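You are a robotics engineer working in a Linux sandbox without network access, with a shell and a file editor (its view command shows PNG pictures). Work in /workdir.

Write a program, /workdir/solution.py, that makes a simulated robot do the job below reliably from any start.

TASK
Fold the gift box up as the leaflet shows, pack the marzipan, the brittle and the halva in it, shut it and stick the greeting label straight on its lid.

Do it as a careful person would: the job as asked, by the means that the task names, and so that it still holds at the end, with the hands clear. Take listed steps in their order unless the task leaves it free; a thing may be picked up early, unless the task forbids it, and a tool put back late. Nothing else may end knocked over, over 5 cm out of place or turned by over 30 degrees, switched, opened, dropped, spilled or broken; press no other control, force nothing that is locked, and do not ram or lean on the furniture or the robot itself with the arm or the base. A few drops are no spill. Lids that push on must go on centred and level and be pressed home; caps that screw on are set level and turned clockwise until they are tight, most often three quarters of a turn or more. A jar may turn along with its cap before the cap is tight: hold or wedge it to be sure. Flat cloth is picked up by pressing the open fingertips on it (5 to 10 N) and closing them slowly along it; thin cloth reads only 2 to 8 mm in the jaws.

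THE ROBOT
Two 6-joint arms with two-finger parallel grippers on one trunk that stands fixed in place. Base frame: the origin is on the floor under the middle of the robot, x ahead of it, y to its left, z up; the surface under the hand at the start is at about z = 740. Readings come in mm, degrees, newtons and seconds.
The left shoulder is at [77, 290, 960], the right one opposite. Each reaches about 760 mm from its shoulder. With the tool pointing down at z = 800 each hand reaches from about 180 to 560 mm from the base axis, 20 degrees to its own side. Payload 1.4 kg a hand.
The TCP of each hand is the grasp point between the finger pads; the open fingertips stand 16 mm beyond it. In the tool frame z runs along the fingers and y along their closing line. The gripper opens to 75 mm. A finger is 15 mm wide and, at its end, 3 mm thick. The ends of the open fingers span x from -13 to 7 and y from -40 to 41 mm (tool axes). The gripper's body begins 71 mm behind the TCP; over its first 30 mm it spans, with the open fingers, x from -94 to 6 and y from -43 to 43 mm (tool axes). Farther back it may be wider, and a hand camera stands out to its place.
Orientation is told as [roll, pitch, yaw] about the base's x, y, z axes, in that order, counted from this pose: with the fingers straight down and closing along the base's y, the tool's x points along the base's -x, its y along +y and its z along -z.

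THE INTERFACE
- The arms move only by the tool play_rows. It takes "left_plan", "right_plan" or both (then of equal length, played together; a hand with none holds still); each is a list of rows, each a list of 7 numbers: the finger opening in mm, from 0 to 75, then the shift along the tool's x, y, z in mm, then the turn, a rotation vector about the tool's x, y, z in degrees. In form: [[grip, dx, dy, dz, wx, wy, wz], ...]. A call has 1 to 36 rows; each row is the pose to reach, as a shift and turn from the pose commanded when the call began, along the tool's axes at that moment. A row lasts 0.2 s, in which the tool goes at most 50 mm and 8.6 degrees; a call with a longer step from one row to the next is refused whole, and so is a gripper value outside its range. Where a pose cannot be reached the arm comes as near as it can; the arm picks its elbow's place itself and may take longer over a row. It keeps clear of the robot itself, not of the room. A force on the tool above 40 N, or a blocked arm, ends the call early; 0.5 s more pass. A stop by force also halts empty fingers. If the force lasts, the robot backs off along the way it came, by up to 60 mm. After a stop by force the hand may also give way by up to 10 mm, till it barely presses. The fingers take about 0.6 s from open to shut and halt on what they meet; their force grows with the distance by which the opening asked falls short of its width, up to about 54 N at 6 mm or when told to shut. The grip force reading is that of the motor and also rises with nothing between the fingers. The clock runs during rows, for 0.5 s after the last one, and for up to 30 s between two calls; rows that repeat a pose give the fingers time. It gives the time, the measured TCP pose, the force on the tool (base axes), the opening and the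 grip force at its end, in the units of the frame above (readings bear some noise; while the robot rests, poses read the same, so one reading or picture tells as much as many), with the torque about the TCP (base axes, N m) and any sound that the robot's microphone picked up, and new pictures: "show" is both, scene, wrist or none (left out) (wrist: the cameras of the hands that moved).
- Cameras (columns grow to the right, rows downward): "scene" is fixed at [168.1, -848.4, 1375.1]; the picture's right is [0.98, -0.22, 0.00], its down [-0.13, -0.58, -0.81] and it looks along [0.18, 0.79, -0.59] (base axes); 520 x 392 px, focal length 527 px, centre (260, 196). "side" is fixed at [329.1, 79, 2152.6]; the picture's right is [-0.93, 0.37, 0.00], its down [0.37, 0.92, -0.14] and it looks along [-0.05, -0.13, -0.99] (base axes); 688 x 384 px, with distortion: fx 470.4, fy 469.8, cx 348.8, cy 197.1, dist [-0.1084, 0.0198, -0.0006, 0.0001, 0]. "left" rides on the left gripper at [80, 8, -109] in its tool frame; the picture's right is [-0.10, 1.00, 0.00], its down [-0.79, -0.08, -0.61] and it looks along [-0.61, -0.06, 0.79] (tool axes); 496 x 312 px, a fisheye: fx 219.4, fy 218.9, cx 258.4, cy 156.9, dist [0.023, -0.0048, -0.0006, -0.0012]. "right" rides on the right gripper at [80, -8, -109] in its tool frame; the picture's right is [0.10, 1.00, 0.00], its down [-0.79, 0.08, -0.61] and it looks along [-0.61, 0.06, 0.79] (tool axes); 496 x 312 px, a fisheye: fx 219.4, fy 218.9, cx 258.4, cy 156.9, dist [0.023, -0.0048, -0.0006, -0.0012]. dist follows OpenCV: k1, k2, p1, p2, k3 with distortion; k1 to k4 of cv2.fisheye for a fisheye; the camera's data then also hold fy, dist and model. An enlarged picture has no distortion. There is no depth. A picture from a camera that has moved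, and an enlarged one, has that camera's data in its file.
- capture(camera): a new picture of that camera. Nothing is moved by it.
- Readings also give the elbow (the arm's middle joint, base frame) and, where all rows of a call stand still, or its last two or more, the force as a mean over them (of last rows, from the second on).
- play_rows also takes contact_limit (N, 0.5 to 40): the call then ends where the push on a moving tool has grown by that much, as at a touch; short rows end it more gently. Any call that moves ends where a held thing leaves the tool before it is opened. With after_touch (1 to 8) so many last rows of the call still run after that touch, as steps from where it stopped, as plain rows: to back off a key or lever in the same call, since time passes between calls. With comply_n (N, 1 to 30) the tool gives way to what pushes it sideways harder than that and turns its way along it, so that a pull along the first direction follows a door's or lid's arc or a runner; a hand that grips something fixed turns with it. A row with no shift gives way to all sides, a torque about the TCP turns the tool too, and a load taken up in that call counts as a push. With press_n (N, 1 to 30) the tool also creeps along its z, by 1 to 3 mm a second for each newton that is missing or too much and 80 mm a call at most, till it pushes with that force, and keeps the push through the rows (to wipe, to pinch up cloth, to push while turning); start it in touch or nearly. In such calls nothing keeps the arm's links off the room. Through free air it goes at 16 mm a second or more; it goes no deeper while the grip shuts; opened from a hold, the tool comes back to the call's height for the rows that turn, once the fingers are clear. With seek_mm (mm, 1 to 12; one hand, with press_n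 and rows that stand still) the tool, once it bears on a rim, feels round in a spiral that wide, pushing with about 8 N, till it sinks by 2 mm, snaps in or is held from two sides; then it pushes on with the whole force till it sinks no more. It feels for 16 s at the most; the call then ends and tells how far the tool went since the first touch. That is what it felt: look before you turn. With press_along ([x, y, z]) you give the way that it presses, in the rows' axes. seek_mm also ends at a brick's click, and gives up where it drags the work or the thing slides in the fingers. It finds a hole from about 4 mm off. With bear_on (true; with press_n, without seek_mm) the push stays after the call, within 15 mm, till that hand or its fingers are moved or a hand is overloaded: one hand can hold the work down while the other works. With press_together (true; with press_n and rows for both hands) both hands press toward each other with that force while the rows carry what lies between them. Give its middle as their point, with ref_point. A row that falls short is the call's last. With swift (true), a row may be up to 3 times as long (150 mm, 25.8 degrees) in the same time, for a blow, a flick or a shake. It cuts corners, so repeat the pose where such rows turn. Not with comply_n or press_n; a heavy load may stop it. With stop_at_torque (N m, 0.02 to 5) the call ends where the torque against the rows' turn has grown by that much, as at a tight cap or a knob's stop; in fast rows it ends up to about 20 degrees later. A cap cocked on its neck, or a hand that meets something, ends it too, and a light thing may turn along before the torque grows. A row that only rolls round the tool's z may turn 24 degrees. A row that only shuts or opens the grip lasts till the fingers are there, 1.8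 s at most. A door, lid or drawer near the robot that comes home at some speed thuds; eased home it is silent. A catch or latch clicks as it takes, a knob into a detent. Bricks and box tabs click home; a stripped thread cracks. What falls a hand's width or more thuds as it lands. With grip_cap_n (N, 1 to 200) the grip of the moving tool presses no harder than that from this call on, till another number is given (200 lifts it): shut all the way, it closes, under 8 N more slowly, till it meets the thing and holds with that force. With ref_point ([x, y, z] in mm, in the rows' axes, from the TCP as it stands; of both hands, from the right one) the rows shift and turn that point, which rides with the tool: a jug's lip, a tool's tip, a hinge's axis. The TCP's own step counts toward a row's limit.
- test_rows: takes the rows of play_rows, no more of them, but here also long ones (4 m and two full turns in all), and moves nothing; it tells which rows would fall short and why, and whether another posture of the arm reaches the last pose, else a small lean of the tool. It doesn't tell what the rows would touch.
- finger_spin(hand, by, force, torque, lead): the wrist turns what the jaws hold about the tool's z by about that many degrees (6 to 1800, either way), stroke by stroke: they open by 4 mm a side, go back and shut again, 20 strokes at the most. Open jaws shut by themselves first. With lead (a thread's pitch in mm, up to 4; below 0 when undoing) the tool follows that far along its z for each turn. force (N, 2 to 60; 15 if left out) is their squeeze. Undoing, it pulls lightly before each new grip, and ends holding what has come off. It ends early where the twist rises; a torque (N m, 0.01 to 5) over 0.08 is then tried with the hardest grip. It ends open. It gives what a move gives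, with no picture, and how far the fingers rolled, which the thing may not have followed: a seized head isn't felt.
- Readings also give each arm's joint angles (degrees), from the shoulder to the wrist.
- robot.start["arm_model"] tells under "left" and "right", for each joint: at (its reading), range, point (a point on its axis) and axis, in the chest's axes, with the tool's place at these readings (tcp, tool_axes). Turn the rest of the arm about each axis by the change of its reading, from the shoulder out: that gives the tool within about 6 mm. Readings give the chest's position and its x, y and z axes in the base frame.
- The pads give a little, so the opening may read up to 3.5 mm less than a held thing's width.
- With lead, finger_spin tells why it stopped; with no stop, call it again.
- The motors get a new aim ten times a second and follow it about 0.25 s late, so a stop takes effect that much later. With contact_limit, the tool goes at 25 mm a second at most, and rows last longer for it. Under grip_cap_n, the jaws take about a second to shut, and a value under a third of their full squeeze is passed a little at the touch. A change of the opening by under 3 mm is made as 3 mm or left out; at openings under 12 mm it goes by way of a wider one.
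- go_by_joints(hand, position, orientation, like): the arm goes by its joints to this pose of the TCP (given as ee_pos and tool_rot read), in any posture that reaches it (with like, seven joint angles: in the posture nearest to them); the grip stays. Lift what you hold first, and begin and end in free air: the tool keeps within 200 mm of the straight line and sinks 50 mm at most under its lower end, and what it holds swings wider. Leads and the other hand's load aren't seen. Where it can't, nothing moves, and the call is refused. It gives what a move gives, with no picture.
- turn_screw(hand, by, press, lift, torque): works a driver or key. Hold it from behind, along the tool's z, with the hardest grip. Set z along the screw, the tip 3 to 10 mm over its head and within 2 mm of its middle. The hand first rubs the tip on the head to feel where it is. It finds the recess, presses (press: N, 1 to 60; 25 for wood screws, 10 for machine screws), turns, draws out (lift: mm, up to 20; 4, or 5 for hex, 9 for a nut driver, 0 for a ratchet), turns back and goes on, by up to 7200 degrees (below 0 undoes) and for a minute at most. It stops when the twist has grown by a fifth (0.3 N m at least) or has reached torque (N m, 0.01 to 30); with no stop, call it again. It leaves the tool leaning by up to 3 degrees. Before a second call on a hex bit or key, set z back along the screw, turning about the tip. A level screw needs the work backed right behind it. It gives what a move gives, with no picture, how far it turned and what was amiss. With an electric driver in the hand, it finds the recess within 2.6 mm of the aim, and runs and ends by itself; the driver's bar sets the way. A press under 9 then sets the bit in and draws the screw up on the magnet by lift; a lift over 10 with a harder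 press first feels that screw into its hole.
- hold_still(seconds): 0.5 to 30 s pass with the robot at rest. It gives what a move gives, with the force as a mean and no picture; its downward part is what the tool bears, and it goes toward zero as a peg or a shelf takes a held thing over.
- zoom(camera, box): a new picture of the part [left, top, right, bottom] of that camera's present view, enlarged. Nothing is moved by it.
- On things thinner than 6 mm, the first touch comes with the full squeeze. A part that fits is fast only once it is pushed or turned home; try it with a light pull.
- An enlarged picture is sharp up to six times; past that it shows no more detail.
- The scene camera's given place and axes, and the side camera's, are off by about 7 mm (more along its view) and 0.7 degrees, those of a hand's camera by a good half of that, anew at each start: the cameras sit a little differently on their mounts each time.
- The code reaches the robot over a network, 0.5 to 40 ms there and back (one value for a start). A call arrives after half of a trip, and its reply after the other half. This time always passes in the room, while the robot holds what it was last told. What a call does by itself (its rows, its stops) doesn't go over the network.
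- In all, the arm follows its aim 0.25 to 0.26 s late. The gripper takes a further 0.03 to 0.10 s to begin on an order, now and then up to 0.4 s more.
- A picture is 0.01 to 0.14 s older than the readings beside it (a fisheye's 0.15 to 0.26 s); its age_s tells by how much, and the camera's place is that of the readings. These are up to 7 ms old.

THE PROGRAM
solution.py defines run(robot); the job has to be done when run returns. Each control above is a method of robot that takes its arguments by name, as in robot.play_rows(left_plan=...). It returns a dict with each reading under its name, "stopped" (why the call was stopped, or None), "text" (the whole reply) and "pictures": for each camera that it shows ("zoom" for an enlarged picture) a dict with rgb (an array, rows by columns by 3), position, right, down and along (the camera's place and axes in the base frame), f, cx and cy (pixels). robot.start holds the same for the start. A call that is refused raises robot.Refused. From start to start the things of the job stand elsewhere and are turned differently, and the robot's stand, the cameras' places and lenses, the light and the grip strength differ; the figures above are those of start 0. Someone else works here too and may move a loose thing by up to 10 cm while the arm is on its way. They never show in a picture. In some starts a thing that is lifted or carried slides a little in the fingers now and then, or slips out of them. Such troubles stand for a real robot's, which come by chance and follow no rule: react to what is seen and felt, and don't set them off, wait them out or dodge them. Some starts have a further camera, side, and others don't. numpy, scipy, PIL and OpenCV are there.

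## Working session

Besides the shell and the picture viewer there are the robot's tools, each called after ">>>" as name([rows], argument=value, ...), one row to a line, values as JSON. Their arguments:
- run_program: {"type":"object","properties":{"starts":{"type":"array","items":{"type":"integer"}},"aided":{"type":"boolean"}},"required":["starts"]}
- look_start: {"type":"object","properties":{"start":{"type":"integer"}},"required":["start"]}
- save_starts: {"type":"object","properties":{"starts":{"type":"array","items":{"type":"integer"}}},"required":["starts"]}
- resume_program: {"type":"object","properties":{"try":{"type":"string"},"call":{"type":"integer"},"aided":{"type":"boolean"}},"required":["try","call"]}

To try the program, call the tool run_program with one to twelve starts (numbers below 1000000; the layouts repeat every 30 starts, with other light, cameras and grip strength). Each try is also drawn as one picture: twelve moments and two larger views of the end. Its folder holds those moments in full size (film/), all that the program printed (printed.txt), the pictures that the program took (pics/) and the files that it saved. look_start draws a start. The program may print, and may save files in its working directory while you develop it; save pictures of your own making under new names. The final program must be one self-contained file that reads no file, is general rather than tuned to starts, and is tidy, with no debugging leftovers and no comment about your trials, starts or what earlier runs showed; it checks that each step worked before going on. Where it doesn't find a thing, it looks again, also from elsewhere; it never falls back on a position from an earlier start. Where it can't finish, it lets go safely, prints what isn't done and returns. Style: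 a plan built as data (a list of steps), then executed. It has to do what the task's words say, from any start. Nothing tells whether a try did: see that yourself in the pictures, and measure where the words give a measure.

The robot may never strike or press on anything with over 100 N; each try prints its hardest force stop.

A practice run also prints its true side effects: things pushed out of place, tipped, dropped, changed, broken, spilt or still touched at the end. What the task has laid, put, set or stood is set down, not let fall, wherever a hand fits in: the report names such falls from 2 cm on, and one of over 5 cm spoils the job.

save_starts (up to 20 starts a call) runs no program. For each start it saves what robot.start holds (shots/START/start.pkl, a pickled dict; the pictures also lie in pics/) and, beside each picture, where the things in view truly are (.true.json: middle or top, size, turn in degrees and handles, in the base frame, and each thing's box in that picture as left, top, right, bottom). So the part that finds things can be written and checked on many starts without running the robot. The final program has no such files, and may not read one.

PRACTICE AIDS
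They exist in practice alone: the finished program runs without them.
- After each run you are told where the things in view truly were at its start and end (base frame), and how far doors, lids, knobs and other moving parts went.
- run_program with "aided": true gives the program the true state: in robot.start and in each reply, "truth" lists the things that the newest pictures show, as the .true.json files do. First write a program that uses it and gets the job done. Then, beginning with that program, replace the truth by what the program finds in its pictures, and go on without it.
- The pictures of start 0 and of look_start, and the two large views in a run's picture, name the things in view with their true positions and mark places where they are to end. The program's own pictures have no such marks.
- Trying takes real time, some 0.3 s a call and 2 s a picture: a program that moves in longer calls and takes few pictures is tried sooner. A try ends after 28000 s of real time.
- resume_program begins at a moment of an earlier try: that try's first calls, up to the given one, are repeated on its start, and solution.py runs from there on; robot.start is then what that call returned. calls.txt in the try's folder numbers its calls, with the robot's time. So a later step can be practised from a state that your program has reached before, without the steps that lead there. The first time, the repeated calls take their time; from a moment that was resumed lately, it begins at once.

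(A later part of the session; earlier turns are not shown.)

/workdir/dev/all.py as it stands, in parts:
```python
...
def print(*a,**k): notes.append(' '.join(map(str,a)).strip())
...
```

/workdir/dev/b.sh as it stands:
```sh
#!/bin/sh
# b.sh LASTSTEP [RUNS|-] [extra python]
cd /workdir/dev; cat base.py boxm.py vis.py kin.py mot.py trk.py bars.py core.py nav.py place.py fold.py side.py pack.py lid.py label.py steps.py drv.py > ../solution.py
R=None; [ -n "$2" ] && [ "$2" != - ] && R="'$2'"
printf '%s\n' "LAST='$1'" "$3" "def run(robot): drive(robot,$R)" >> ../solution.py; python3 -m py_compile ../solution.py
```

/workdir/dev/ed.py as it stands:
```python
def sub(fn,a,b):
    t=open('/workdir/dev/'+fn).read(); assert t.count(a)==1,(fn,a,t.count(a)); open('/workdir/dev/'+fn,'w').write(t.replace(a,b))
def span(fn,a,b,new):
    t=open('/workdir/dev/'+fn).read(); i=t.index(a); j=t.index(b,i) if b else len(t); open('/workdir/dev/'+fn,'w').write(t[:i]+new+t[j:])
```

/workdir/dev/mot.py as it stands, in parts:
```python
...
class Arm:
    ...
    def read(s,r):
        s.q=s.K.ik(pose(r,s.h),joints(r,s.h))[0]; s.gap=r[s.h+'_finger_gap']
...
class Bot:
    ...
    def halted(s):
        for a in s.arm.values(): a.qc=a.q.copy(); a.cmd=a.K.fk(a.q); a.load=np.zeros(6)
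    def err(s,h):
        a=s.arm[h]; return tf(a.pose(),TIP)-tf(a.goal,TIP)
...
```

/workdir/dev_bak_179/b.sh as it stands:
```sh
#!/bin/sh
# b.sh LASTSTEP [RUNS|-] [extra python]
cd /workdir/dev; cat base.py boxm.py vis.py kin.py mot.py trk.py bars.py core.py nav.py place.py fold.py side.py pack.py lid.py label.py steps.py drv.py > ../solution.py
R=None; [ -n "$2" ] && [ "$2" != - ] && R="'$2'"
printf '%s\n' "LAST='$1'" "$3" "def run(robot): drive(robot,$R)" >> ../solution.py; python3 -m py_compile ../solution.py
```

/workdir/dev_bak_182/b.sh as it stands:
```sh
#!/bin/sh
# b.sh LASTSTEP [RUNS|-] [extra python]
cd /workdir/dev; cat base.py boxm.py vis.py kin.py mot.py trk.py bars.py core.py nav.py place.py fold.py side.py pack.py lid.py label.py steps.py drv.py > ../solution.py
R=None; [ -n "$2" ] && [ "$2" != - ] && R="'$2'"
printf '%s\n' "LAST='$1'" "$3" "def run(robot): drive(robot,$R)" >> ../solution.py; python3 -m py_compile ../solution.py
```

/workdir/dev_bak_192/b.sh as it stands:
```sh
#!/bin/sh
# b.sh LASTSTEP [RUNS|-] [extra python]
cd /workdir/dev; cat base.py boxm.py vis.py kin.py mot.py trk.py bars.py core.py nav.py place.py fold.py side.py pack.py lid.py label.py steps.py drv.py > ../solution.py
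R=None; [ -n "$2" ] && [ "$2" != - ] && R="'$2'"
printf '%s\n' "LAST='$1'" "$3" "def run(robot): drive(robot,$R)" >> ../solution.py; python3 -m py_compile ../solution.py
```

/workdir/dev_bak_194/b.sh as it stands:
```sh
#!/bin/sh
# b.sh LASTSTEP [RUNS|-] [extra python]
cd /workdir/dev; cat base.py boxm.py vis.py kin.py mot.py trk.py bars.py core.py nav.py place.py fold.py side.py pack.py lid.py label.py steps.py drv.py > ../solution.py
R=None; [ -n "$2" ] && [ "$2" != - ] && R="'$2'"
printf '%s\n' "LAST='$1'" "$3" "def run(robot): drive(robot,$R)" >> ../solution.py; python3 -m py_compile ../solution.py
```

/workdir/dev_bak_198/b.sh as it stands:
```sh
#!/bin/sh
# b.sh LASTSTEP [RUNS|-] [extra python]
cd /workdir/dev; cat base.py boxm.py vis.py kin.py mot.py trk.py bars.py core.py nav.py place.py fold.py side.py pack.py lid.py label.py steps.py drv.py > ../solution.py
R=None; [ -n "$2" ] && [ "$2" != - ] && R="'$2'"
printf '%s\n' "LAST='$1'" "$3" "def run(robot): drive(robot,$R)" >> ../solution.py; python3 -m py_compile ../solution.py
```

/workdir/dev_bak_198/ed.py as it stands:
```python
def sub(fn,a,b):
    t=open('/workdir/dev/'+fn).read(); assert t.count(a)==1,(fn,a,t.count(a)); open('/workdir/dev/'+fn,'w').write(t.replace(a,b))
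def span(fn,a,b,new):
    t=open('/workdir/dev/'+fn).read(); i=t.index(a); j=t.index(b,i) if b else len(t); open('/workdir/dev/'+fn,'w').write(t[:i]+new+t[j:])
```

>>> run_program(starts=[113,51,59,42,97], aided=true)

```text
start 113: the program ran to its end; ended at 1023 s after 446 calls; force stops 1, the hardest at 40 N; side effects: none; picture: runs/204_start113/film.png
truly, at the start (base frame, mm): gift box middle [450.0, -157.0, 741.0], turned -101.0 degrees; marzipan middle [431.0, 278.0, 757.0], turned -125.0 degrees; gift box inside top [454.0, -157.0, 743.0], turned -101.0 degrees; brittle middle [502.0, 236.0, 756.0], turned -121.0 degrees; halva middle [572.0, 194.0, 757.0], turned -117.0 degrees; greeting label middle [526.0, -475.0, 815.0], turned -83.0 degrees; gift box front wall middle [359.0, -139.0, 741.0], turned to 0.0 degrees (shut 90.0, open 0.0); gift box right front ear middle [337.0, -259.0, 741.0], turned to -0.0 degrees (shut 90.0, open 0.0); gift box right outer wall middle [426.0, -284.0, 741.0], turned to 0.0 degrees (shut 90.0, open 0.0); gift box right wall top middle [419.0, -318.0, 741.0], turned to 0.0 degrees (shut 90.0, open 0.0); gift box right inner wall middle [412.0, -352.0, 741.0], turned to 0.0 degrees (shut 90.0, open 0.0); gift box left front ear middle [384.0, -19.0, 741.0], turned to -0.0 degrees (shut 90.0, open 0.0); gift box back wall middle [542.0, -174.0, 741.0], turned to -0.0 degrees (shut 90.0, open 0.0); gift box right back ear middle [517.0, -294.0, 741.0], turned to 0.0 degrees (shut 90.0, open 0.0); gift box left outer wall middle [475.0, -29.0, 741.0], turned to 0.0 degrees (shut 90.0, open 0.0); gift box left wall top middle [482.0, 5.0, 741.0], turned to 0.0 degrees (shut 90.0, open 0.0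)
truly, at the end (base frame, mm): gift box middle [391.0, -23.0, 741.0], turned -84.0 degrees; marzipan middle [385.0, 32.0, 752.0], turned -176.0 degrees; gift box inside top [395.0, -23.0, 743.0], turned -84.0 degrees; brittle middle [395.0, -76.0, 751.0], turned 10.0 degrees; halva middle [388.0, -19.0, 752.0], turned -175.0 degrees; greeting label middle [387.0, -21.0, 804.0], turned -84.0 degrees; gift box right wall top middle [400.0, -118.0, 805.0], turned to 90.2 degrees (shut 90.0, open 0.0); gift box left wall top middle [381.0, 72.0, 805.0], turned to 87.9 degrees (shut 90.0, open 0.0); gift box right lid wing middle [400.0, -110.0, 779.0], turned to 89.1 degrees (shut 90.0, open 0.0); gift box right outer wall middle [401.0, -121.0, 773.0], turned to 89.6 degrees (shut 90.0, open 0.0); gift box right front ear middle [366.0, -121.0, 772.0], turned to 89.5 degrees (shut 90.0, open 0.0); gift box right inner wall middle [400.0, -114.0, 773.0], turned to 89.1 degrees (shut 90.0, open 0.0); gift box left front ear middle [347.0, 68.0, 772.0], turned to 89.5 degrees (shut 90.0, open 0.0); gift box left outer wall middle [381.0, 75.0, 773.0], turned to 89.6 degrees (shut 90.0, open 0.0); gift box left lid wing middle [382.0, 61.0, 779.0], turned to 95.4 degrees (shut 90.0, open 0.0); gift box left inner wall middle [381.0, 68.0, 774.0], turned to 91.5 degrees (shut 90.0, open 0.0)
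truly, parts that move: gift box front wall turns from 90 (shut) to 0 (open) degrees: 0 at the start, -0.2 to 147.4 on the way, 89.3 at the end; gift box right front ear turns from 90 (shut) to 0 (open) degrees: -0 at the start, -29.7 to 146.1 on the way, 89.5 at the end; gift box right outer wall turns from 90 (shut) to 0 (open) degrees: 0 at the start, 0 to 90.4 on the way, 89.6 at the end; gift box right wall top turns from 90 (shut) to 0 (open) degrees: 0 at the start, 0 to 94.4 on the way, 90.2 at the end; gift box right inner wall turns from 90 (shut) to 0 (open) degrees: 0 at the start, -1.2 to 92.4 on the way, 89.1 at the end; gift box left front ear turns from 90 (shut) to 0 (open) degrees: -0 at the start, -30.6 to 141.7 on the way, 89.5 at the end; gift box back wall turns from 90 (shut) to 0 (open) degrees: -0 at the start, -0 to 138.3 on the way, 91 at the end; gift box right back ear turns from 90 (shut) to 0 (open) degrees: 0 at the start, 0 to 147.7 on the way, 89.6 at the end
DONE 446 label -2,2,62,0,2 1,55,10,178,0 0,-53,10,4,0 -1,4,10,179,0 ['37pack@299']

start 51: the program ran to its end; ended at 965 s after 406 calls; force stops 0; side effects: none; picture: runs/204_start51/film.png
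truly, at the start (base frame, mm): gift box middle [409.0, 16.0, 741.0], turned -86.0 degrees; marzipan middle [442.0, 343.0, 757.0], turned -70.0 degrees; gift box inside top [413.0, 16.0, 743.0], turned -86.0 degrees; brittle middle [517.0, 377.0, 756.0], turned -66.0 degrees; halva middle [592.0, 410.0, 757.0], turned -62.0 degrees; greeting label middle [570.0, -330.0, 815.0], turned -71.0 degrees; gift box right front ear middle [327.0, -113.0, 741.0], turned to 0.0 degrees (shut 90.0, open 0.0); gift box front wall middle [317.0, 9.0, 741.0], turned to 0.0 degrees (shut 90.0, open 0.0); gift box right outer wall middle [419.0, -114.0, 741.0], turned to 0.0 degrees (shut 90.0, open 0.0); gift box right wall top middle [422.0, -149.0, 741.0], turned to 0.0 degrees (shut 90.0, open 0.0); gift box right inner wall middle [424.0, -183.0, 741.0], turned to 0.0 degrees (shut 90.0, open 0.0); gift box left front ear middle [309.0, 131.0, 741.0], turned to 0.0 degrees (shut 90.0, open 0.0); gift box right back ear middle [510.0, -100.0, 741.0], turned to 0.0 degrees (shut 90.0, open 0.0); gift box back wall middle [502.0, 23.0, 741.0], turned to -0.0 degrees (shut 90.0, open 0.0); gift box left outer wall middle [400.0, 145.0, 741.0], turned to 0.0 degrees (shut 90.0, open 0.0); gift box left wall top middle [397.0, 180.0, 741.0], turned to 0.0 degrees (shut 90.0, open 0.0)
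truly, at the end (base frame, mm): gift box middle [386.0, -20.0, 741.0], turned -80.0 degrees; marzipan middle [379.0, 38.0, 752.0], turned 9.0 degrees; brittle middle [396.0, -71.0, 751.0], turned 12.0 degrees; halva middle [386.0, -17.0, 752.0], turned 12.0 degrees; greeting label middle [388.0, -24.0, 804.0], turned -81.0 degrees; gift box right wall top middle [402.0, -114.0, 805.0], turned to 85.8 degrees (shut 90.0, open 0.0); gift box left wall top middle [370.0, 74.0, 805.0], turned to 87.0 degrees (shut 90.0, open 0.0); gift box right outer wall middle [403.0, -117.0, 773.0], turned to 89.6 degrees (shut 90.0, open 0.0); gift box right lid wing middle [401.0, -105.0, 779.0], turned to 92.0 degrees (shut 90.0, open 0.0); gift box right front ear middle [368.0, -119.0, 772.0], turned to 89.5 degrees (shut 90.0, open 0.0); gift box left outer wall middle [370.0, 77.0, 773.0], turned to 89.6 degrees (shut 90.0, open 0.0); gift box left lid wing middle [373.0, 64.0, 779.0], turned to 94.8 degrees (shut 90.0, open 0.0); gift box left front ear middle [337.0, 68.0, 772.0], turned to 89.5 degrees (shut 90.0, open 0.0); gift box right inner wall middle [402.0, -110.0, 774.0], turned to 93.5 degrees (shut 90.0, open 0.0); gift box left inner wall middle [371.0, 70.0, 774.0], turned to 92.3 degrees (shut 90.0, open 0.0); gift box right back ear middle [435.0, -108.0, 771.0], turned to 89.6 degrees (shut 90.0, open 0.0)
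truly, parts that move: gift box right front ear turns from 90 (shut) to 0 (open) degrees: 0 at the start, -26 to 149.6 on the way, 89.5 at the end; gift box front wall turns from 90 (shut) to 0 (open) degrees: 0 at the start, 0 to 145.4 on the way, 89.4 at the end; gift box right outer wall turns from 90 (shut) to 0 (open) degrees: 0 at the start, -0.3 to 90.4 on the way, 89.6 at the end; gift box right wall top turns from 90 (shut) to 0 (open) degrees: 0 at the start, 0 to 96.1 on the way, 85.8 at the end; gift box right inner wall turns from 90 (shut) to 0 (open) degrees: 0 at the start, 0 to 94.4 on the way, 93.5 at the end; gift box left front ear turns from 90 (shut) to 0 (open) degrees: 0 at the start, -24.8 to 140.6 on the way, 89.5 at the end; gift box right back ear turns from 90 (shut) to 0 (open) degrees: 0 at the start, 0 to 149.1 on the way, 89.6 at the end; gift box back wall turns from 90 (shut) to 0 (open) degrees: -0 at the start, -0 to 139.3 on the way, 91 at the end
DONE 406 label 2,-4,62,-1,2 4,59,10,-1,0 2,-52,10,2,0 1,3,10,2,0 []

start 59: the program ran to its end; ended at 1068 s after 474 calls; force stops 2, the hardest at 40 N; side effects: none; picture: runs/204_start59/film.png
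truly, at the start (base frame, mm): gift box middle [428.0, -21.0, 741.0], turned -73.0 degrees; marzipan middle [554.0, 326.0, 757.0], turned -114.0 degrees; gift box inside top [432.0, -19.0, 743.0], turned -73.0 degrees; brittle middle [632.0, 298.0, 756.0], turned -110.0 degrees; halva middle [709.0, 271.0, 757.0], turned -106.0 degrees; greeting label middle [573.0, -425.0, 815.0], turned -109.0 degrees; gift box front wall middle [339.0, -47.0, 741.0], turned to 0.0 degrees (shut 90.0, open 0.0); gift box left front ear middle [305.0, 71.0, 741.0], turned to -0.0 degrees (shut 90.0, open 0.0); gift box right front ear middle [375.0, -164.0, 741.0], turned to -0.0 degrees (shut 90.0, open 0.0); gift box left outer wall middle [391.0, 104.0, 741.0], turned to 0.0 degrees (shut 90.0, open 0.0); gift box right outer wall middle [465.0, -145.0, 741.0], turned to 0.0 degrees (shut 90.0, open 0.0); gift box left wall top middle [381.0, 137.0, 741.0], turned to 0.0 degrees (shut 90.0, open 0.0); gift box right wall top middle [475.0, -179.0, 741.0], turned to 0.0 degrees (shut 90.0, open 0.0); gift box left inner wall middle [372.0, 170.0, 741.0], turned to 0.0 degrees (shut 90.0, open 0.0); gift box back wall middle [518.0, 6.0, 741.0], turned to -0.0 degrees (shut 90.0, open 0.0); gift box right inner wall middle [485.0, -212.0, 741.0], turned to 0.0 degrees (shut 90.0, open 0.0)
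truly, at the end (base frame, mm): gift box middle [378.0, -21.0, 741.0], turned -87.0 degrees; marzipan middle [378.0, 36.0, 752.0], turned -179.0 degrees; gift box inside top [382.0, -21.0, 743.0], turned -87.0 degrees; brittle middle [383.0, -72.0, 751.0], turned -178.0 degrees; halva middle [377.0, -17.0, 752.0], turned -177.0 degrees; greeting label middle [376.0, -22.0, 804.0], turned -87.0 degrees; gift box left wall top middle [373.0, 74.0, 805.0], turned to 90.3 degrees (shut 90.0, open 0.0); gift box right wall top middle [383.0, -116.0, 805.0], turned to 79.5 degrees (shut 90.0, open 0.0); gift box left front ear middle [339.0, 72.0, 772.0], turned to 89.5 degrees (shut 90.0, open 0.0); gift box left lid wing middle [374.0, 65.0, 779.0], turned to 91.2 degrees (shut 90.0, open 0.0); gift box left outer wall middle [373.0, 77.0, 773.0], turned to 89.6 degrees (shut 90.0, open 0.0); gift box left inner wall middle [373.0, 70.0, 773.0], turned to 89.1 degrees (shut 90.0, open 0.0); gift box right outer wall middle [383.0, -119.0, 773.0], turned to 89.7 degrees (shut 90.0, open 0.0); gift box right lid wing middle [383.0, -106.0, 779.0], turned to 93.9 degrees (shut 90.0, open 0.0); gift box right front ear middle [349.0, -118.0, 772.0], turned to 89.6 degrees (shut 90.0, open 0.0); gift box right inner wall middle [383.0, -112.0, 775.0], turned to 99.7 degrees (shut 90.0, open 0.0)
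truly, parts that move: gift box front wall turns from 90 (shut) to 0 (open) degrees: 0 at the start, 0 to 146.7 on the way, 89.4 at the end; gift box left front ear turns from 90 (shut) to 0 (open) degrees: -0 at the start, -27.9 to 144.1 on the way, 89.5 at the end; gift box right front ear turns from 90 (shut) to 0 (open) degrees: -0 at the start, -27.9 to 146 on the way, 89.6 at the end; gift box left outer wall turns from 90 (shut) to 0 (open) degrees: 0 at the start, -0.1 to 90.4 on the way, 89.6 at the end; gift box right outer wall turns from 90 (shut) to 0 (open) degrees: 0 at the start, -0.1 to 90.4 on the way, 89.7 at the end; gift box left wall top turns from 90 (shut) to 0 (open) degrees: 0 at the start, -0.1 to 99.1 on the way, 90.3 at the end; gift box right wall top turns from 90 (shut) to 0 (open) degrees: 0 at the start, 0 to 84.7 on the way, 79.5 at the end; gift box left inner wall turns from 90 (shut) to 0 (open) degrees: 0 at the start, -1.4 to 89.2 on the way, 89.1 at the end
DONE 474 label -1,-1,62,0,2 4,57,10,178,0 3,-51,10,179,0 0,4,10,-180,0 ['5raise_back@62']

start 42: the program ran to its end; ended at 1083 s after 473 calls; force stops 0; side effects: none; picture: runs/204_start42/film.png
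truly, at the start (base frame, mm): gift box middle [462.0, -98.0, 741.0], turned -119.0 degrees; marzipan middle [439.0, 326.0, 757.0], turned -134.0 degrees; gift box inside top [466.0, -100.0, 743.0], turned -119.0 degrees; brittle middle [501.0, 274.0, 756.0], turned -130.0 degrees; halva middle [564.0, 221.0, 757.0], turned -126.0 degrees; greeting label middle [551.0, -481.0, 815.0], turned -109.0 degrees; gift box right front ear middle [323.0, -160.0, 741.0], turned to -0.0 degrees (shut 90.0, open 0.0); gift box right outer wall middle [399.0, -212.0, 741.0], turned to 0.0 degrees (shut 90.0, open 0.0); gift box right wall top middle [382.0, -242.0, 741.0], turned to 0.0 degrees (shut 90.0, open 0.0); gift box front wall middle [381.0, -53.0, 741.0], turned to 0.0 degrees (shut 90.0, open 0.0); gift box right inner wall middle [365.0, -272.0, 741.0], turned to 0.0 degrees (shut 90.0, open 0.0); gift box right back ear middle [483.0, -250.0, 741.0], turned to 0.0 degrees (shut 90.0, open 0.0); gift box back wall middle [544.0, -144.0, 741.0], turned to -0.0 degrees (shut 90.0, open 0.0); gift box left front ear middle [442.0, 53.0, 741.0], turned to -0.0 degrees (shut 90.0, open 0.0); gift box left outer wall middle [526.0, 15.0, 741.0], turned to 0.0 degrees (shut 90.0, open 0.0); sweets board middle [501.0, 274.0, 744.0], turned -130.0 degrees
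truly, at the end (base frame, mm): gift box middle [391.0, -33.0, 741.0], turned -79.0 degrees; marzipan middle [381.0, 27.0, 752.0], turned -171.0 degrees; gift box inside top [395.0, -33.0, 743.0], turned -79.0 degrees; brittle middle [404.0, -87.0, 751.0], turned -171.0 degrees; halva middle [391.0, -26.0, 752.0], turned -169.0 degrees; greeting label middle [390.0, -34.0, 804.0], turned -80.0 degrees; gift box left wall top middle [374.0, 60.0, 805.0], turned to 88.1 degrees (shut 90.0, open 0.0); gift box right wall top middle [409.0, -127.0, 805.0], turned to 88.2 degrees (shut 90.0, open 0.0); gift box left front ear middle [340.0, 54.0, 772.0], turned to 89.5 degrees (shut 90.0, open 0.0); gift box left outer wall middle [373.0, 64.0, 773.0], turned to 89.6 degrees (shut 90.0, open 0.0); gift box left lid wing middle [376.0, 51.0, 779.0], turned to 93.9 degrees (shut 90.0, open 0.0); gift box right front ear middle [375.0, -133.0, 772.0], turned to 89.5 degrees (shut 90.0, open 0.0); gift box right outer wall middle [409.0, -130.0, 773.0], turned to 89.6 degrees (shut 90.0, open 0.0); gift box right lid wing middle [408.0, -116.0, 779.0], turned to 95.7 degrees (shut 90.0, open 0.0); gift box left inner wall middle [374.0, 56.0, 774.0], turned to 91.3 degrees (shut 90.0, open 0.0); gift box right inner wall middle [408.0, -123.0, 774.0], turned to 91.2 degrees (shut 90.0, open 0.0)
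truly, parts that move: gift box right front ear turns from 90 (shut) to 0 (open) degrees: -0 at the start, -37.9 to 147.1 on the way, 89.5 at the end; gift box right outer wall turns from 90 (shut) to 0 (open) degrees: 0 at the start, 0 to 90.4 on the way, 89.6 at the end; gift box right wall top turns from 90 (shut) to 0 (open) degrees: 0 at the start, 0 to 90.9 on the way, 88.2 at the end; gift box front wall turns from 90 (shut) to 0 (open) degrees: 0 at the start, -0.5 to 149.3 on the way, 89.4 at the end; gift box right inner wall turns from 90 (shut) to 0 (open) degrees: 0 at the start, -0.5 to 110.4 on the way, 91.2 at the end; gift box right back ear turns from 90 (shut) to 0 (open) degrees: 0 at the start, -3.4 to 144.3 on the way, 89.6 at the end; gift box back wall turns from 90 (shut) to 0 (open) degrees: -0 at the start, -0.2 to 138.3 on the way, 90.8 at the end; gift box left front ear turns from 90 (shut) to 0 (open) degrees: -0 at the start, -38.4 to 152.7 on the way, 89.5 at the end
DONE 473 label -0,-1,62,-0,2 2,61,10,179,0 4,-55,10,179,0 2,7,10,-179,0 ['42hold_tuck@374']

start 97: the program ran to its end; ended at 1005 s after 421 calls; force stops 0; side effects: none; picture: runs/204_start97/film.png
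truly, at the start (base frame, mm): gift box middle [317.0, -31.0, 741.0], turned -97.0 degrees; marzipan middle [570.0, 432.0, 757.0], turned 165.0 degrees; gift box inside top [321.0, -31.0, 743.0], turned -97.0 degrees; brittle middle [555.0, 351.0, 756.0], turned 169.0 degrees; halva middle [539.0, 271.0, 757.0], turned 173.0 degrees; greeting label middle [469.0, -362.0, 815.0], turned -106.0 degrees; gift box right outer wall middle [301.0, -160.0, 741.0], turned to 0.0 degrees (shut 90.0, open 0.0); gift box back wall middle [410.0, -43.0, 741.0], turned to -0.0 degrees (shut 90.0, open 0.0); gift box right back ear middle [393.0, -164.0, 741.0], turned to 0.0 degrees (shut 90.0, open 0.0); gift box front wall middle [225.0, -19.0, 741.0], turned to 0.0 degrees (shut 90.0, open 0.0); gift box right wall top middle [296.0, -194.0, 741.0], turned to 0.0 degrees (shut 90.0, open 0.0); gift box right front ear middle [211.0, -140.0, 741.0], turned to -0.0 degrees (shut 90.0, open 0.0); gift box right inner wall middle [292.0, -228.0, 741.0], turned to 0.0 degrees (shut 90.0, open 0.0); gift box left outer wall middle [334.0, 98.0, 741.0], turned to 0.0 degrees (shut 90.0, open 0.0); gift box lid middle [500.0, -55.0, 741.0], turned to -0.0 degrees (shut 90.0, open 0.0); gift box right lid wing middle [487.0, -164.0, 741.0], turned to 0.0 degrees (shut 90.0, open 0.0)
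truly, at the end (base frame, mm): gift box middle [379.0, -11.0, 741.0], turned -82.0 degrees; marzipan middle [374.0, 44.0, 752.0], turned -175.0 degrees; gift box inside top [383.0, -11.0, 743.0], turned -82.0 degrees; brittle middle [386.0, -63.0, 751.0], turned -173.0 degrees; halva middle [377.0, -7.0, 752.0], turned -172.0 degrees; greeting label middle [379.0, -11.0, 804.0], turned -83.0 degrees; gift box right wall top middle [393.0, -105.0, 805.0], turned to 80.4 degrees (shut 90.0, open 0.0); gift box left wall top middle [366.0, 83.0, 805.0], turned to 85.9 degrees (shut 90.0, open 0.0); gift box right outer wall middle [393.0, -109.0, 773.0], turned to 89.6 degrees (shut 90.0, open 0.0); gift box right front ear middle [359.0, -110.0, 772.0], turned to 89.6 degrees (shut 90.0, open 0.0); gift box right lid wing middle [392.0, -94.0, 779.0], turned to 98.1 degrees (shut 90.0, open 0.0); gift box right inner wall middle [392.0, -102.0, 775.0], turned to 98.9 degrees (shut 90.0, open 0.0); gift box left front ear middle [332.0, 78.0, 772.0], turned to 89.5 degrees (shut 90.0, open 0.0); gift box left outer wall middle [365.0, 86.0, 773.0], turned to 89.6 degrees (shut 90.0, open 0.0); gift box left lid wing middle [368.0, 72.0, 779.0], turned to 97.8 degrees (shut 90.0, open 0.0); gift box left inner wall middle [366.0, 79.0, 774.0], turned to 93.5 degrees (shut 90.0, open 0.0)
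truly, parts that move: gift box right outer wall turns from 90 (shut) to 0 (open) degrees: 0 at the start, -0.2 to 90.4 on the way, 89.6 at the end; gift box back wall turns from 90 (shut) to 0 (open) degrees: -0 at the start, -0 to 138.4 on the way, 90.7 at the end; gift box right back ear turns from 90 (shut) to 0 (open) degrees: 0 at the start, -4 to 146.3 on the way, 89.6 at the end; gift box front wall turns from 90 (shut) to 0 (open) degrees: 0 at the start, 0 to 149.9 on the way, 89.4 at the end; gift box right wall top turns from 90 (shut) to 0 (open) degrees: 0 at the start, 0 to 90.2 on the way, 80.4 at the end; gift box right front ear turns from 90 (shut) to 0 (open) degrees: -0 at the start, -40.4 to 152.4 on the way, 89.6 at the end; gift box right inner wall turns from 90 (shut) to 0 (open) degrees: 0 at the start, 0 to 103.1 on the way, 98.9 at the end; gift box left outer wall turns from 90 (shut) to 0 (open) degrees: 0 at the start, -0.3 to 90.4 on the way, 89.6 at the end
DONE 421 label 1,0,62,-1,2 4,55,10,177,0 0,-52,10,179,0 -1,4,10,180,0 []
```

```bash
cd /workdir; for k in 113 51 59 42 97; do echo == $k; grep -n "edge\|drag\|back_blank\|raise_back\|crease_back\|HITCH.*force\|HITCH.*block\|pinch\|left on\|^[a-z].*: \|thud\|^   [01]\.[0-9][0-9] 0" runs/204_start$k/log.txt | cut -c1-150; done
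```

```text
== 113
1:   edge 308
9:   drag to 382,-122,10
10:3 drag_blank @ 43 385,-124,5,0  
14:5 raise_back @ 60 406,-92,2,0 BACK=86 earBL=54 earBR=60
16:6 crease_back @ 76 407,-92,-1,0 BACK=79 earBL=13 earBR=5
17:7 back_blank @ 76 407,-92,-1,0 BACK=79 earBL=13 earBR=5
53:   HITCH stopped in row 5 (left hand): the force on the tool passed its limit at 40 N (the readings 361,-196,843 F-1,1,4 F-3,-3,1
94:pack the brittle: stopped in row 10 (left hand): the held thing left the tool; the commanded pose is now the measured one
138:   pinch 0.92 0.83 -27,-1,-0 [ -21.   27.  132.  -22.   79. -113.]
139:   left on the feeder 0.23 0.92
142:   1.00 0.75 [-1.8 -2.5 12.2] [ 1.  36.1  0. ] 4,-0,100,0,35
143:   1.00 0.72 [ 0.8 -2.9 12.6] [ 0.2 36.2  0.2] 7,0,100,0,35
144:   1.00 0.72 [-1.8 -0.6 11. ] [ 0.7 36.   0.1] 4,-0,96,0,35
== 51
1:   edge 307
8:3 drag_blank @ 31 409,16,4,0  
12:5 raise_back @ 48 427,4,-7,0 BACK=86 earBL=59 earBR=56
14:6 crease_back @ 64 427,-4,-7,0 BACK=79 earBL=11
15:7 back_blank @ 64 427,-4,-7,0 BACK=79 earBL=11
125:   pinch 0.91 0.76 -25,-0,2 [  -7.   25.  127.  -15.   72. -110.]
126:   left on the feeder 0.22 1.00
129:   0.95 0.78 [3.1 2.3 9.4] [ 0.4 34.6  1.2] 11,-1,92,0,36
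130:   0.93 0.78 [ 1.4 -1.3 11.8] [ 1.  34.4  0.1] 9,-2,96,-1,35
== 59
1:   edge 308
11:   drag to 396,-17,8
12:3 drag_blank @ 46 394,-20,11,0  
16:   HITCH stopped in row 4 (left hand): the force on the tool passed its limit at 40 N (the readings 449,118,800 478,-115,800 F-6,1,1 F-6,-1,-1
17:fold the back wall up: stopped in row 4 (left hand): the force on the tool passed its limit at 40 N (the readings are from after the stop); the com
19:7 drag_blank @ 76 375,-34,12,18  earBL=31 earBR=32
23:9 raise_back @ 89 408,-3,5,0  back=82 earBL=58 earBR=56
25:10 crease_back @ 105 411,-5,10,0 BACK=79 earBL=4 earBR=16
26:11 back_blank @ 105 411,-5,10,0 BACK=79 earBL=4 earBR=16
63:   HITCH stopped in row 8 (left hand): the force on the tool passed its limit at 40 N (the readings 435,-203,761 F-1,1,4 F2,1,2
148:   pinch 0.86 0.82 -26,-1,1 [ -6.  33. 118. -13.  99. -77.]
149:   left on the feeder 0.24 1.00
152:   1.00 0.74 [5.  2.4 9.6] [ 0.8 34.4  1.8] 12,1,92,1,35
153:   1.00 0.71 [ 3.4 -1.9 11.9] [ 1.1 34.7  0. ] 10,-0,98,0,34
154:   1.00 0.75 [ 0.  -0.8 11.8] [ 0.6 34.6  0.6] 6,1,96,0,34
== 42
1:   edge 307
12:   drag to 368,-64,-5
13:   drag to 366,-51,-8
14:3 drag_blank @ 51 369,-41,-7,0  
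18:5 raise_back @ 70 416,-71,4,1 BACK=86 earBL=56 earBR=58
20:6 crease_back @ 86 413,-72,8,0 BACK=79 earBL=6 earBR=12
21:7 back_blank @ 86 413,-72,8,0 BACK=79 earBL=6 earBR=12
129:fold the right wing of the lid in: the box is not to be made out
156:   pinch 0.84 0.85 -26,-2,1 [-15.  28. 125. -20.  94. -88.]
157:   left on the feeder 0.07 1.00
160:   0.98 0.76 [-0.2 -0.1 12.8] [-1.1 35.1  1.6] 7,-1,98,1,35
161:   0.95 0.78 [ 0.  -0.2 11.4] [-0.3 35.3 -0.3] 7,0,94,-1,35
== 97
1:   edge 213
8:3 drag_blank @ 31 317,-31,-7,0  
12:5 raise_back @ 50 398,6,5,0 BACK=86 earBL=57 earBR=58
14:6 crease_back @ 66 401,14,7,0 BACK=78 earBL=5 earBR=12
15:7 back_blank @ 66 401,14,7,0 BACK=78 earBL=5 earBR=12
131:   pinch 0.85 0.86 -26,0,1 [  4.  15. 146. -22. 103. -78.]
132:   left on the feeder 0.25 1.00
136:   1.00 0.76 [2.5 3.6 8.6] [-0.6 35.6  0.9] 9,6,94,1,35
138:   1.00 0.79 [ 1.9 -0.3 10.9] [ 0.4 35.5  0.1] 8,3,98,-0,35
```

```bash
cd /workdir; sed -n 12,23p runs/204_start59/log.txt | cut -c1-220; echo; sed -n 58,68p runs/204_start59/log.txt | cut -c1-220; echo; sed -n 48,57p runs/204_start113/log.txt | cut -c1-220;  sed -n 90,104p runs/204_start113/log.txt | cut -c1-170; echo; sed -n 124,134p runs/204_start42/log.txt | cut -c1-200; grep -n "def hold_back_wall" -A8 dev/side.py | cut -c1-240
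```

```text
3 drag_blank @ 46 394,-20,11,0  
   floor -1.5>-0.8 F8 -1.5>-0.5 F8
4 prise_back_ears @ 55 394,-20,11,0  earBL=16 earBR=17
   to 413,0,5
   HITCH stopped in row 4 (left hand): the force on the tool passed its limit at 40 N (the readings 449,118,800 478,-115,800 F-6,1,1 F-6,-1,-1
fold the back wall up: stopped in row 4 (left hand): the force on the tool passed its limit at 40 N (the readings are from after the stop); the commanded pose is now the measured one
6 recover @ 73 375,-34,12,18  earBL=31 earBR=32
7 drag_blank @ 76 375,-34,12,18  earBL=31 earBR=32
   floor -1.5>0.6 F10 -1.5>2.0 F10
8 prise_back_ears @ 81 375,-34,12,18  earBL=31 earBR=32
   to 413,0,5
9 raise_back @ 89 408,-3,5,0  back=82 earBL=58 earBR=56

   to 420,6,7
24 slide_box right @ 220 421,4,5,0 FRONT=88 BACK=67 earBL=86 earBR=90 earFL=85 earFR=80
   hold -0.7 -2.2 -3,3,21
   floor -1.5>-2.2 F9
   floor -3.2>-2.1 F9
   HITCH stopped in row 8 (left hand): the force on the tool passed its limit at 40 N (the readings 435,-203,761 F-1,1,4 F2,1,2
25 lift_side right @ 238 421,3,5,0 OUTERR=42 EARBR=89 back=67 earBL=86 earFL=84 earFR=86 front=83 innerR=4 topR=20
26 hold_back_wall left @ 243 420,3,7,0 FRONT=87 OUTERR=46 EARFR=82 EARBR=91 back=90 earBL=87 earFL=84 innerR=4 topR=20
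   HITCH stopped in row 3 (right hand): the held thing left the tool; the commanded pose is now the 437,-86,763 F-0,1,1 F-2,-1,3
   press 17 6 -4,-1,13 1,7,5 16.8
   HITCH stopped in row 4 (right hand): the held thing left the tool; the commanded pose is now the 437,-86,763 F-1,1,1 F-2,0,4

   to 378,-70,0
20 slide_box right @ 190 377,-73,-1,0 FRONT=88 BACK=68 earBL=87 earBR=87 earFL=83 earFR=86
   hold -0.5 -3.8 0,-0,22
   floor -1.5>-3.9 F8
   floor -4.9>-3.8 F10
   HITCH stopped in row 5 (left hand): the force on the tool passed its limit at 40 N (the readings 361,-196,843 F-1,1,4 F-3,-3,1
21 lift_side right @ 208 377,-73,-1,0 OUTERR=42 EARBR=85 back=68 earBL=87 earFL=83 earFR=86 front=85 innerR=6 topR=18
22 hold_back_wall left @ 213 376,-71,1,0 FRONT=86 OUTERR=46 EARFR=86 EARBR=88 back=90 earBL=88 earFL=83 innerR=6 topR=18
   press 17 6 -7,1,19 8,10,10 18.2
   HEARD 217 click, click
   reach 1,-0,5
   gap 42.7 -8,-22,-177 True 70
36 pick brittle @ 298 378,-22,4,0 FRONT=90 BACK=90 EARFL=90 INNERR=96 EARBR=90 earBL=90 earFR=90 innerL=92 outerL=90 outerR=90 topL=88 topR=90
   HITCH stopped in row 10 (left hand): the held thing left the tool; the commanded pose is now the 506,242,944 F0,0,-1 F0,-1,-1
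pack the brittle: stopped in row 10 (left hand): the held thing left the tool; the commanded pose is now the measured one
38 recover @ 310 378,-22,4,0 FRONT=90 BACK=90 EARBL=90 INNERR=96 EARBR=90 earFL=90 earFR=90 innerL=92 outerL=90 outerR=90 topL=88 topR=90
39 park right @ 311 378,-22,4,0 FRONT=90 BACK=90 OUTERR=90 INNERR=96 EARFR=90 EARBR=90 earBL=90 earFL=90 innerL=92 outerL=90 topL=88 topR=90
   spot brittle 1.00 3,6,-7 e -1,1,-2
   reach -1,-0,-1
   spot brittle 1.00 0,-1,1 e -1,-0,-1
   reach 0,1,2
   gap 41.8 0,-22,180 True 70
40 pick brittle @ 322 378,-22,4,0 FRONT=90 BACK=90 EARFL=90 INNERR=96 EARBR=90 earBL=90 earFR=90 innerL=92 outerL=90 outerR=90 topL=88 topR=90
   in hand 0.97 -0,0,1 -0,-0,0
   lies 1,-53,10,4,0 -48

   in hand 0.68 -0,0,0 -0,0,0
   lies 2,8,10,-180,0 13
40 pack halva @ 371 378,-19,6,0 OUTERL=90 EARBL=90 OUTERR=90 EARBR=90 back=91 earFL=90 earFR=90 front=91 innerL=91 innerR=91 topL=88 topR=89
41 fetch_box lid @ 371 378,-19,6,0 OUTERL=90 EARBL=90 OUTERR=90 EARBR=90 back=91 earFL=90 earFR=90 front=91 innerL=91 innerR=91 topL=88 topR=89
  look#51 l 320 0.44 d-2,-5,-1
fold the right wing of the lid in: the box is not to be made out
43 recover @ 381 378,-19,6,0 FRONT=90 BACK=90 EARBL=90 INNERR=96 EARBR=90 earFL=90 earFR=90 innerL=91 outerL=90 outerR=90 topL=88 topR=89
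44 fetch_box lid @ 381 378,-19,6,0 FRONT=90 BACK=90 EARBL=90 INNERR=96 EARBR=90 earFL=90 earFR=90 innerL=91 outerL=90 outerR=90 topL=88 topR=89
  look#53 l 318 0.54 d-8,-1,-2
45 hold_tuck left @ 386 377,-19,6,0 FRONT=90 OUTERL=90 INNERL=96 EARFL=90 EARBL=90 EARBR=90 back=90 earFR=90 innerR=91 outerR=90 topL=88 topR=89
   wing 147 82
38:    def hold_back_wall(s,h):
39-        """Takes this side's back ear and sets it down on the base, so that the back wall stands upright."""
40-        def grip(wall): return frames({'back':wall})['back']@inv(frames({'back':90})['back'])@at([28,S[h]*97,33],hand(h,0,-42))
41-        s.let_go(h); first=grip(s.ang['back']); s.aim(40,**{h:[back_off(first,110),back_off(first,65)]})
42-        s.follow({h:[(first,40),(first,0)]},hold=2,kw=dict(grip_cap_n=25)); s.gripping('the ear',h)
43-        s.follow({h:[(grip(80),0),(grip(90),0),(grip(90),0,[0,0,-7])]},hold=1); s.holding.add(h); s.ang['back']=90
44-    def jaws(s,h,upper,lower,force=(0,0)):
45-        """A waypoint with the two fingertips at these places (distance from the middle, height), pushing inward and down."""
46-        out,rise=lower[0]-upper[0],upper[1]-lower[1]; gap=np.hypot(out,rise); lean=np.degrees(np.arctan2(rise,out))
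```

```bash
cd /workdir; grep -n "class Bot" -A75 dev/mot.py | cut -c1-250; sed -n 56,64p runs/204_start59/calls.txt
```

```text
58:class Bot:
59-    """Moves the arms along ways of (pose, opening, force), and keeps track of what they were last told."""
60-    def __init__(s,robot):
61-        s.robot=robot; s.r=robot.start; s.heard=[]; s.carrying={}
62-        s.arm={h:Arm(h,s.r,s.r['arm_model'][h]) for h in H}
63-    def take(s,r):
64-        s.r=r; s.heard+=re.findall(r'\w+',str(r.get('heard','')))
65-        for a in s.arm.values(): a.read(r)
66-        return r
67-    def resync(s,h):
68-        """After a stop the commanded pose is known only roughly. This sets it anew; the hand must be in free air."""
69-        a=s.arm[h]; target={'position':a.cmd[:3,3].tolist(),'orientation':R2rpy(a.cmd[:3,:3]).tolist()}
70-        s.take(s.robot.go_by_joints(hand=h,like=s.r[h+'_joint angles'],**target)); a.lost=False
71-    def play(s,ways,patience=5,**kw):
72-        n=max(len(v) for v in ways.values()); ways={h:v+[v[-1]]*(n-len(v)) for h,v in ways.items()}
73-        rows={h:s.arm[h].rows(v) for h,v in ways.items()}; fine={h:[(s.arm[h].cmd,)] for h in ways}; source=[0]
74-        for i in range(n):
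75-            m=int(np.ceil(max(1e-3,*(max(apart(fine[h][-1][0],rows[h][i][0])/[49,8.4]) for h in ways)))); source+=[i]*m
76-            for h in ways: fine[h]+=[(interp(fine[h][-1][0],rows[h][i][0],(k+1)/m),)+rows[h][i][1:] for k in range(m)]
77-        for k in range(1,len(source),36):
78-            r=s.take(s.robot.play_rows(**{h+'_plan':[as_row(s.arm[h].cmd,T,g) for T,g,_,_ in v[k:k+36]] for h,v in fine.items()},**kw))
79-            hitch=r['stopped'] or ' '.join(r.get(h+SHORTFALL,'') for h in ways).strip()
80-            ended=re.search(r'row (\d+)',hitch); row=min(len(source)-1,k+(int(ended[1])-1 if ended else 35))
81-            for h,v in fine.items():
82-                a=s.arm[h]; a.cmd,a.grip,a.qc,a.load=v[row]; a.goal=ways[h][source[row]][0]
83-                short=re.search(r'short by (\S+) mm and (\S+) deg',r.get(h+SHORTFALL,''))
84-                if short:
85-                    part=np.array(short.groups(),float)@[1,3]/(apart(a.cmd,v[row-1][0])@[1,3]+.1)
86-                    a.cmd=interp(a.cmd,v[row-1][0],min(1,part)); a.lost=True
87-            if not hitch: continue
88-            print('   HITCH',hitch[:90],*[ints(s.arm[h].goal[:3,3]) for h in ways],*[f'F{ints(r[h+"_wrist_force"])}' for h in H])
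89-            if r['stopped']:
90-                kept={h:[(a.goal,a.grip,a.F)] for h,a in s.arm.items()}
91-                s.halted()
92-                if patience and ('left the tool' in hitch and not s.carrying or not any(h+' hand' in hitch for h in ways)):
93-                    return s.play({**kept,**{h:v[source[row]:] for h,v in ways.items()}},patience-1,**kw)
94-            elif patience:
95-                rest=[i for i in range(source[row],n) if any(apart(v[i][0],v[source[row]][0])@[1,3]>4 or v[i][1]!=s.arm[h].grip for h,v in ways.items())]
96-                return s.play({h:v[rest[0]:] for h,v in ways.items()},patience-1,**kw) if rest else r
97-            for a in s.arm.values(): a.goal=a.pose(); a.F=np.zeros(3); a.lost=True
98-            raise Trouble(hitch)
99-        return s.r
100-    def move(s,mm=20,deg=5,hold=0,kw={},**tg):
101-        """Moves hands in straight lines. Each hand has one target or a list of them: a pose, or (pose, opening[, force])."""
102-        legs={}
103-        for h,Ts in tg.items():
104-            if not isinstance(Ts,list): Ts=[Ts]
105-            a=s.arm[h]; A=a.goal; g0=a.grip; F0=a.F; v=[]
106-            for T in Ts:
107-                T=T if isinstance(T,tuple) else (T,)
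108-                B=T[0]; g1=T[1] if len(T)>1 and T[1] is not None else g0; F1=np.array(T[2],float) if len(T)>2 else np.zeros(3)
109-                n=int(max(1,np.ceil(np.linalg.norm(A[:3,3]-B[:3,3])/mm),np.ceil(np.linalg.norm(logR(A[:3,:3].T@B[:3,:3]))/deg),np.ceil(np.linalg.norm(F1-F0)/3)))
110-                v+=[(interp(A,B,t),g0+(g1-g0)*t,F0+(F1-F0)*t) for t in np.arange(1,n+1)/n]
111-                A,g0,F0=B,g1,F1
112-            legs[h]=v+[v[-1]]*hold; a.F=F0
113-        return s.play(legs,**kw)
114-    def halted(s):
115-        for a in s.arm.values(): a.qc=a.q.copy(); a.cmd=a.K.fk(a.q); a.load=np.zeros(6)
116-    def err(s,h):
117-        a=s.arm[h]; return tf(a.pose(),TIP)-tf(a.goal,TIP)
118-def at(p,R,pt=TIP): return T_(R,np.asarray(p,float)-R@np.asarray(pt,float))
56 79.5 s play_rows
57 81.7 s play_rows
58 86.3 s play_rows
59 87.5 s play_rows
60 90.8 s play_rows
61 94.1 s play_rows
62 95.3 s play_rows
63 95.3 s zoom
64 95.3 s capture
```

```bash
cd /workdir; python3 - <<'E'
exec(open('/workdir/dev/ed.py').read())
sub('mot.py','''                s.halted()
                if patience and ('left the tool' in hitch and not s.carrying or not any(h+' hand' in hitch for h in ways)):
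''','''                jolt=patience==5 and 'force' in hitch and all(np.linalg.norm([s.err(h),r[h+'_wrist_force']],axis=1).max()<14 for h in ways); s.halted()
                if patience and ((jolt or 'left the tool' in hitch) and not s.carrying or not any(h+' hand' in hitch for h in ways)):
''')
E
dev/b.sh lift_front 204 'MAXT=2; PEEK=0
_bb=Fold.back_blank
def bb(s):
    s.drag(planar(345,10,8,CARD_Z)); s.survey(); _print(ints(place_of(s.B)),s.state()); _bb(s); _print(ints(place_of(s.B)),s.state())
Fold.back_blank=bb
_bp=build_plan
def build_plan(): return _bp()'; python3 - <<'E'
import pickle
for k in (6,7):
    d=pickle.load(open(f'/workdir/runs/204_start97/state{k}.pkl','rb')); print(k,d['n'],d['stage'],d['index'])
E
```

```text
6 66 fold the back wall up 4
7 66 fold the front wall up 1
```

```bash
cd /workdir; dev/b.sh lift_front 204 'MAXT=2; PEEK=0; STATE="/workdir/runs/204_start97/state6.pkl"
_bb=Fold.back_blank
def bb(s):
    s.drag(planar(345,10,8,CARD_Z)); s.survey(); _print(ints(place_of(s.B)),s.state()); _bb(s); _print(ints(place_of(s.B)),s.state())
Fold.back_blank=bb'
```

```text
(no output)
```

>>> resume_program(try="204_start97", call=66, aided=true)

```text
start 97: the program ran to its end; ended at 220 s after 46 calls; force stops 0; side effects: eid box is still touched; picture: runs/205_start97/film.png
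truly, at the start (base frame, mm): gift box middle [317.0, -31.0, 741.0], turned -97.0 degrees; marzipan middle [570.0, 432.0, 757.0], turned 165.0 degrees; gift box inside top [321.0, -31.0, 743.0], turned -97.0 degrees; brittle middle [555.0, 351.0, 756.0], turned 169.0 degrees; halva middle [539.0, 271.0, 757.0], turned 173.0 degrees; greeting label middle [469.0, -362.0, 815.0], turned -106.0 degrees; gift box right outer wall middle [301.0, -160.0, 741.0], turned to 0.0 degrees (shut 90.0, open 0.0); gift box back wall middle [410.0, -43.0, 741.0], turned to -0.0 degrees (shut 90.0, open 0.0); gift box right back ear middle [393.0, -164.0, 741.0], turned to 0.0 degrees (shut 90.0, open 0.0); gift box front wall middle [225.0, -19.0, 741.0], turned to 0.0 degrees (shut 90.0, open 0.0); gift box right wall top middle [296.0, -194.0, 741.0], turned to 0.0 degrees (shut 90.0, open 0.0); gift box right front ear middle [211.0, -140.0, 741.0], turned to -0.0 degrees (shut 90.0, open 0.0); gift box right inner wall middle [292.0, -228.0, 741.0], turned to 0.0 degrees (shut 90.0, open 0.0); gift box left outer wall middle [334.0, 98.0, 741.0], turned to 0.0 degrees (shut 90.0, open 0.0); gift box lid middle [500.0, -55.0, 741.0], turned to -0.0 degrees (shut 90.0, open 0.0); gift box right lid wing middle [487.0, -164.0, 741.0], turned to 0.0 degrees (shut 90.0, open 0.0)
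truly, at the end (base frame, mm): gift box middle [396.0, -1.0, 741.0], turned -87.0 degrees; marzipan middle [570.0, 432.0, 757.0], turned 165.0 degrees; gift box inside top [400.0, -1.0, 743.0], turned -87.0 degrees; brittle middle [555.0, 351.0, 756.0], turned 169.0 degrees; halva middle [539.0, 271.0, 757.0], turned 173.0 degrees; greeting label middle [469.0, -362.0, 815.0], turned -106.0 degrees; gift box back wall middle [468.0, 3.0, 771.0], turned to 70.4 degrees (shut 90.0, open 0.0); gift box left outer wall middle [389.0, 129.0, 742.0], turned to 0.0 degrees (shut 90.0, open 0.0); gift box left back ear middle [459.0, 125.0, 771.0], turned to 4.7 degrees (shut 90.0, open 0.0); gift box left wall top middle [387.0, 164.0, 742.0], turned to 0.6 degrees (shut 90.0, open 0.0); gift box front wall middle [307.0, -6.0, 756.0], turned to 27.4 degrees (shut 90.0, open 0.0); gift box left front ear middle [301.0, 117.0, 756.0], turned to 0.9 degrees (shut 90.0, open 0.0); gift box lid middle [499.0, 5.0, 857.0], turned to -0.1 degrees (shut 90.0, open 0.0); gift box left lid wing middle [493.0, 115.0, 858.0], turned to -0.1 degrees (shut 90.0, open 0.0); gift box left inner wall middle [385.0, 198.0, 742.0], turned to 0.8 degrees (shut 90.0, open 0.0); gift box right lid wing middle [505.0, -105.0, 858.0], turned to 0.1 degrees (shut 90.0, open 0.0)
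truly, parts that move: gift box right outer wall turns from 90 (shut) to 0 (open) degrees: 0 at the start, -0.2 to 2.9 on the way, 0 at the end; gift box back wall turns from 90 (shut) to 0 (open) degrees: -0 at the start, -0 to 138.4 on the way, 70.4 at the end; gift box right back ear turns from 90 (shut) to 0 (open) degrees: 0 at the start, -4 to 61.3 on the way, 11.7 at the end; gift box front wall turns from 90 (shut) to 0 (open) degrees: 0 at the start, 0 to 53.3 on the way, 27.4 at the end; gift box right wall top turns from 90 (shut) to 0 (open) degrees: 0 at the start, 0 to 0.7 on the way, 0.6 at the end; gift box right front ear turns from 90 (shut) to 0 (open) degrees: -0 at the start, -0 to 57.5 on the way, 31 at the end; gift box right inner wall turns from 90 (shut) to 0 (open) degrees: 0 at the start, 0 to 0.1 on the way, 0.1 at the end; gift box left outer wall turns from 90 (shut) to 0 (open) degrees: 0 at the start, 0 to 1.2 on the way, 0 at the end
346,11,7 BACK=71 earBL=5 earBR=12
398,-2,1 BACK=70 earBL=5 earBR=12
END 8lift_front 112 []
```

```bash
cd /workdir; cut -c1-170 runs/205_start97/log.txt
```

```text
   drag to 345,10,8
   drag to 390,0,0
7 back_blank @ 91 393,0,2,0 BACK=70 earBL=5 earBR=12
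to right 10
   hold 0.8 -0.8 -5,4,23
   floor -1.5>1.6 F11
   hold 1.9 -1.9 -6,5,23
8 lift_front @ 112 396,-1,3,0 EARFR=31 EARBR=13 back=70 earBL=5 front=27
```

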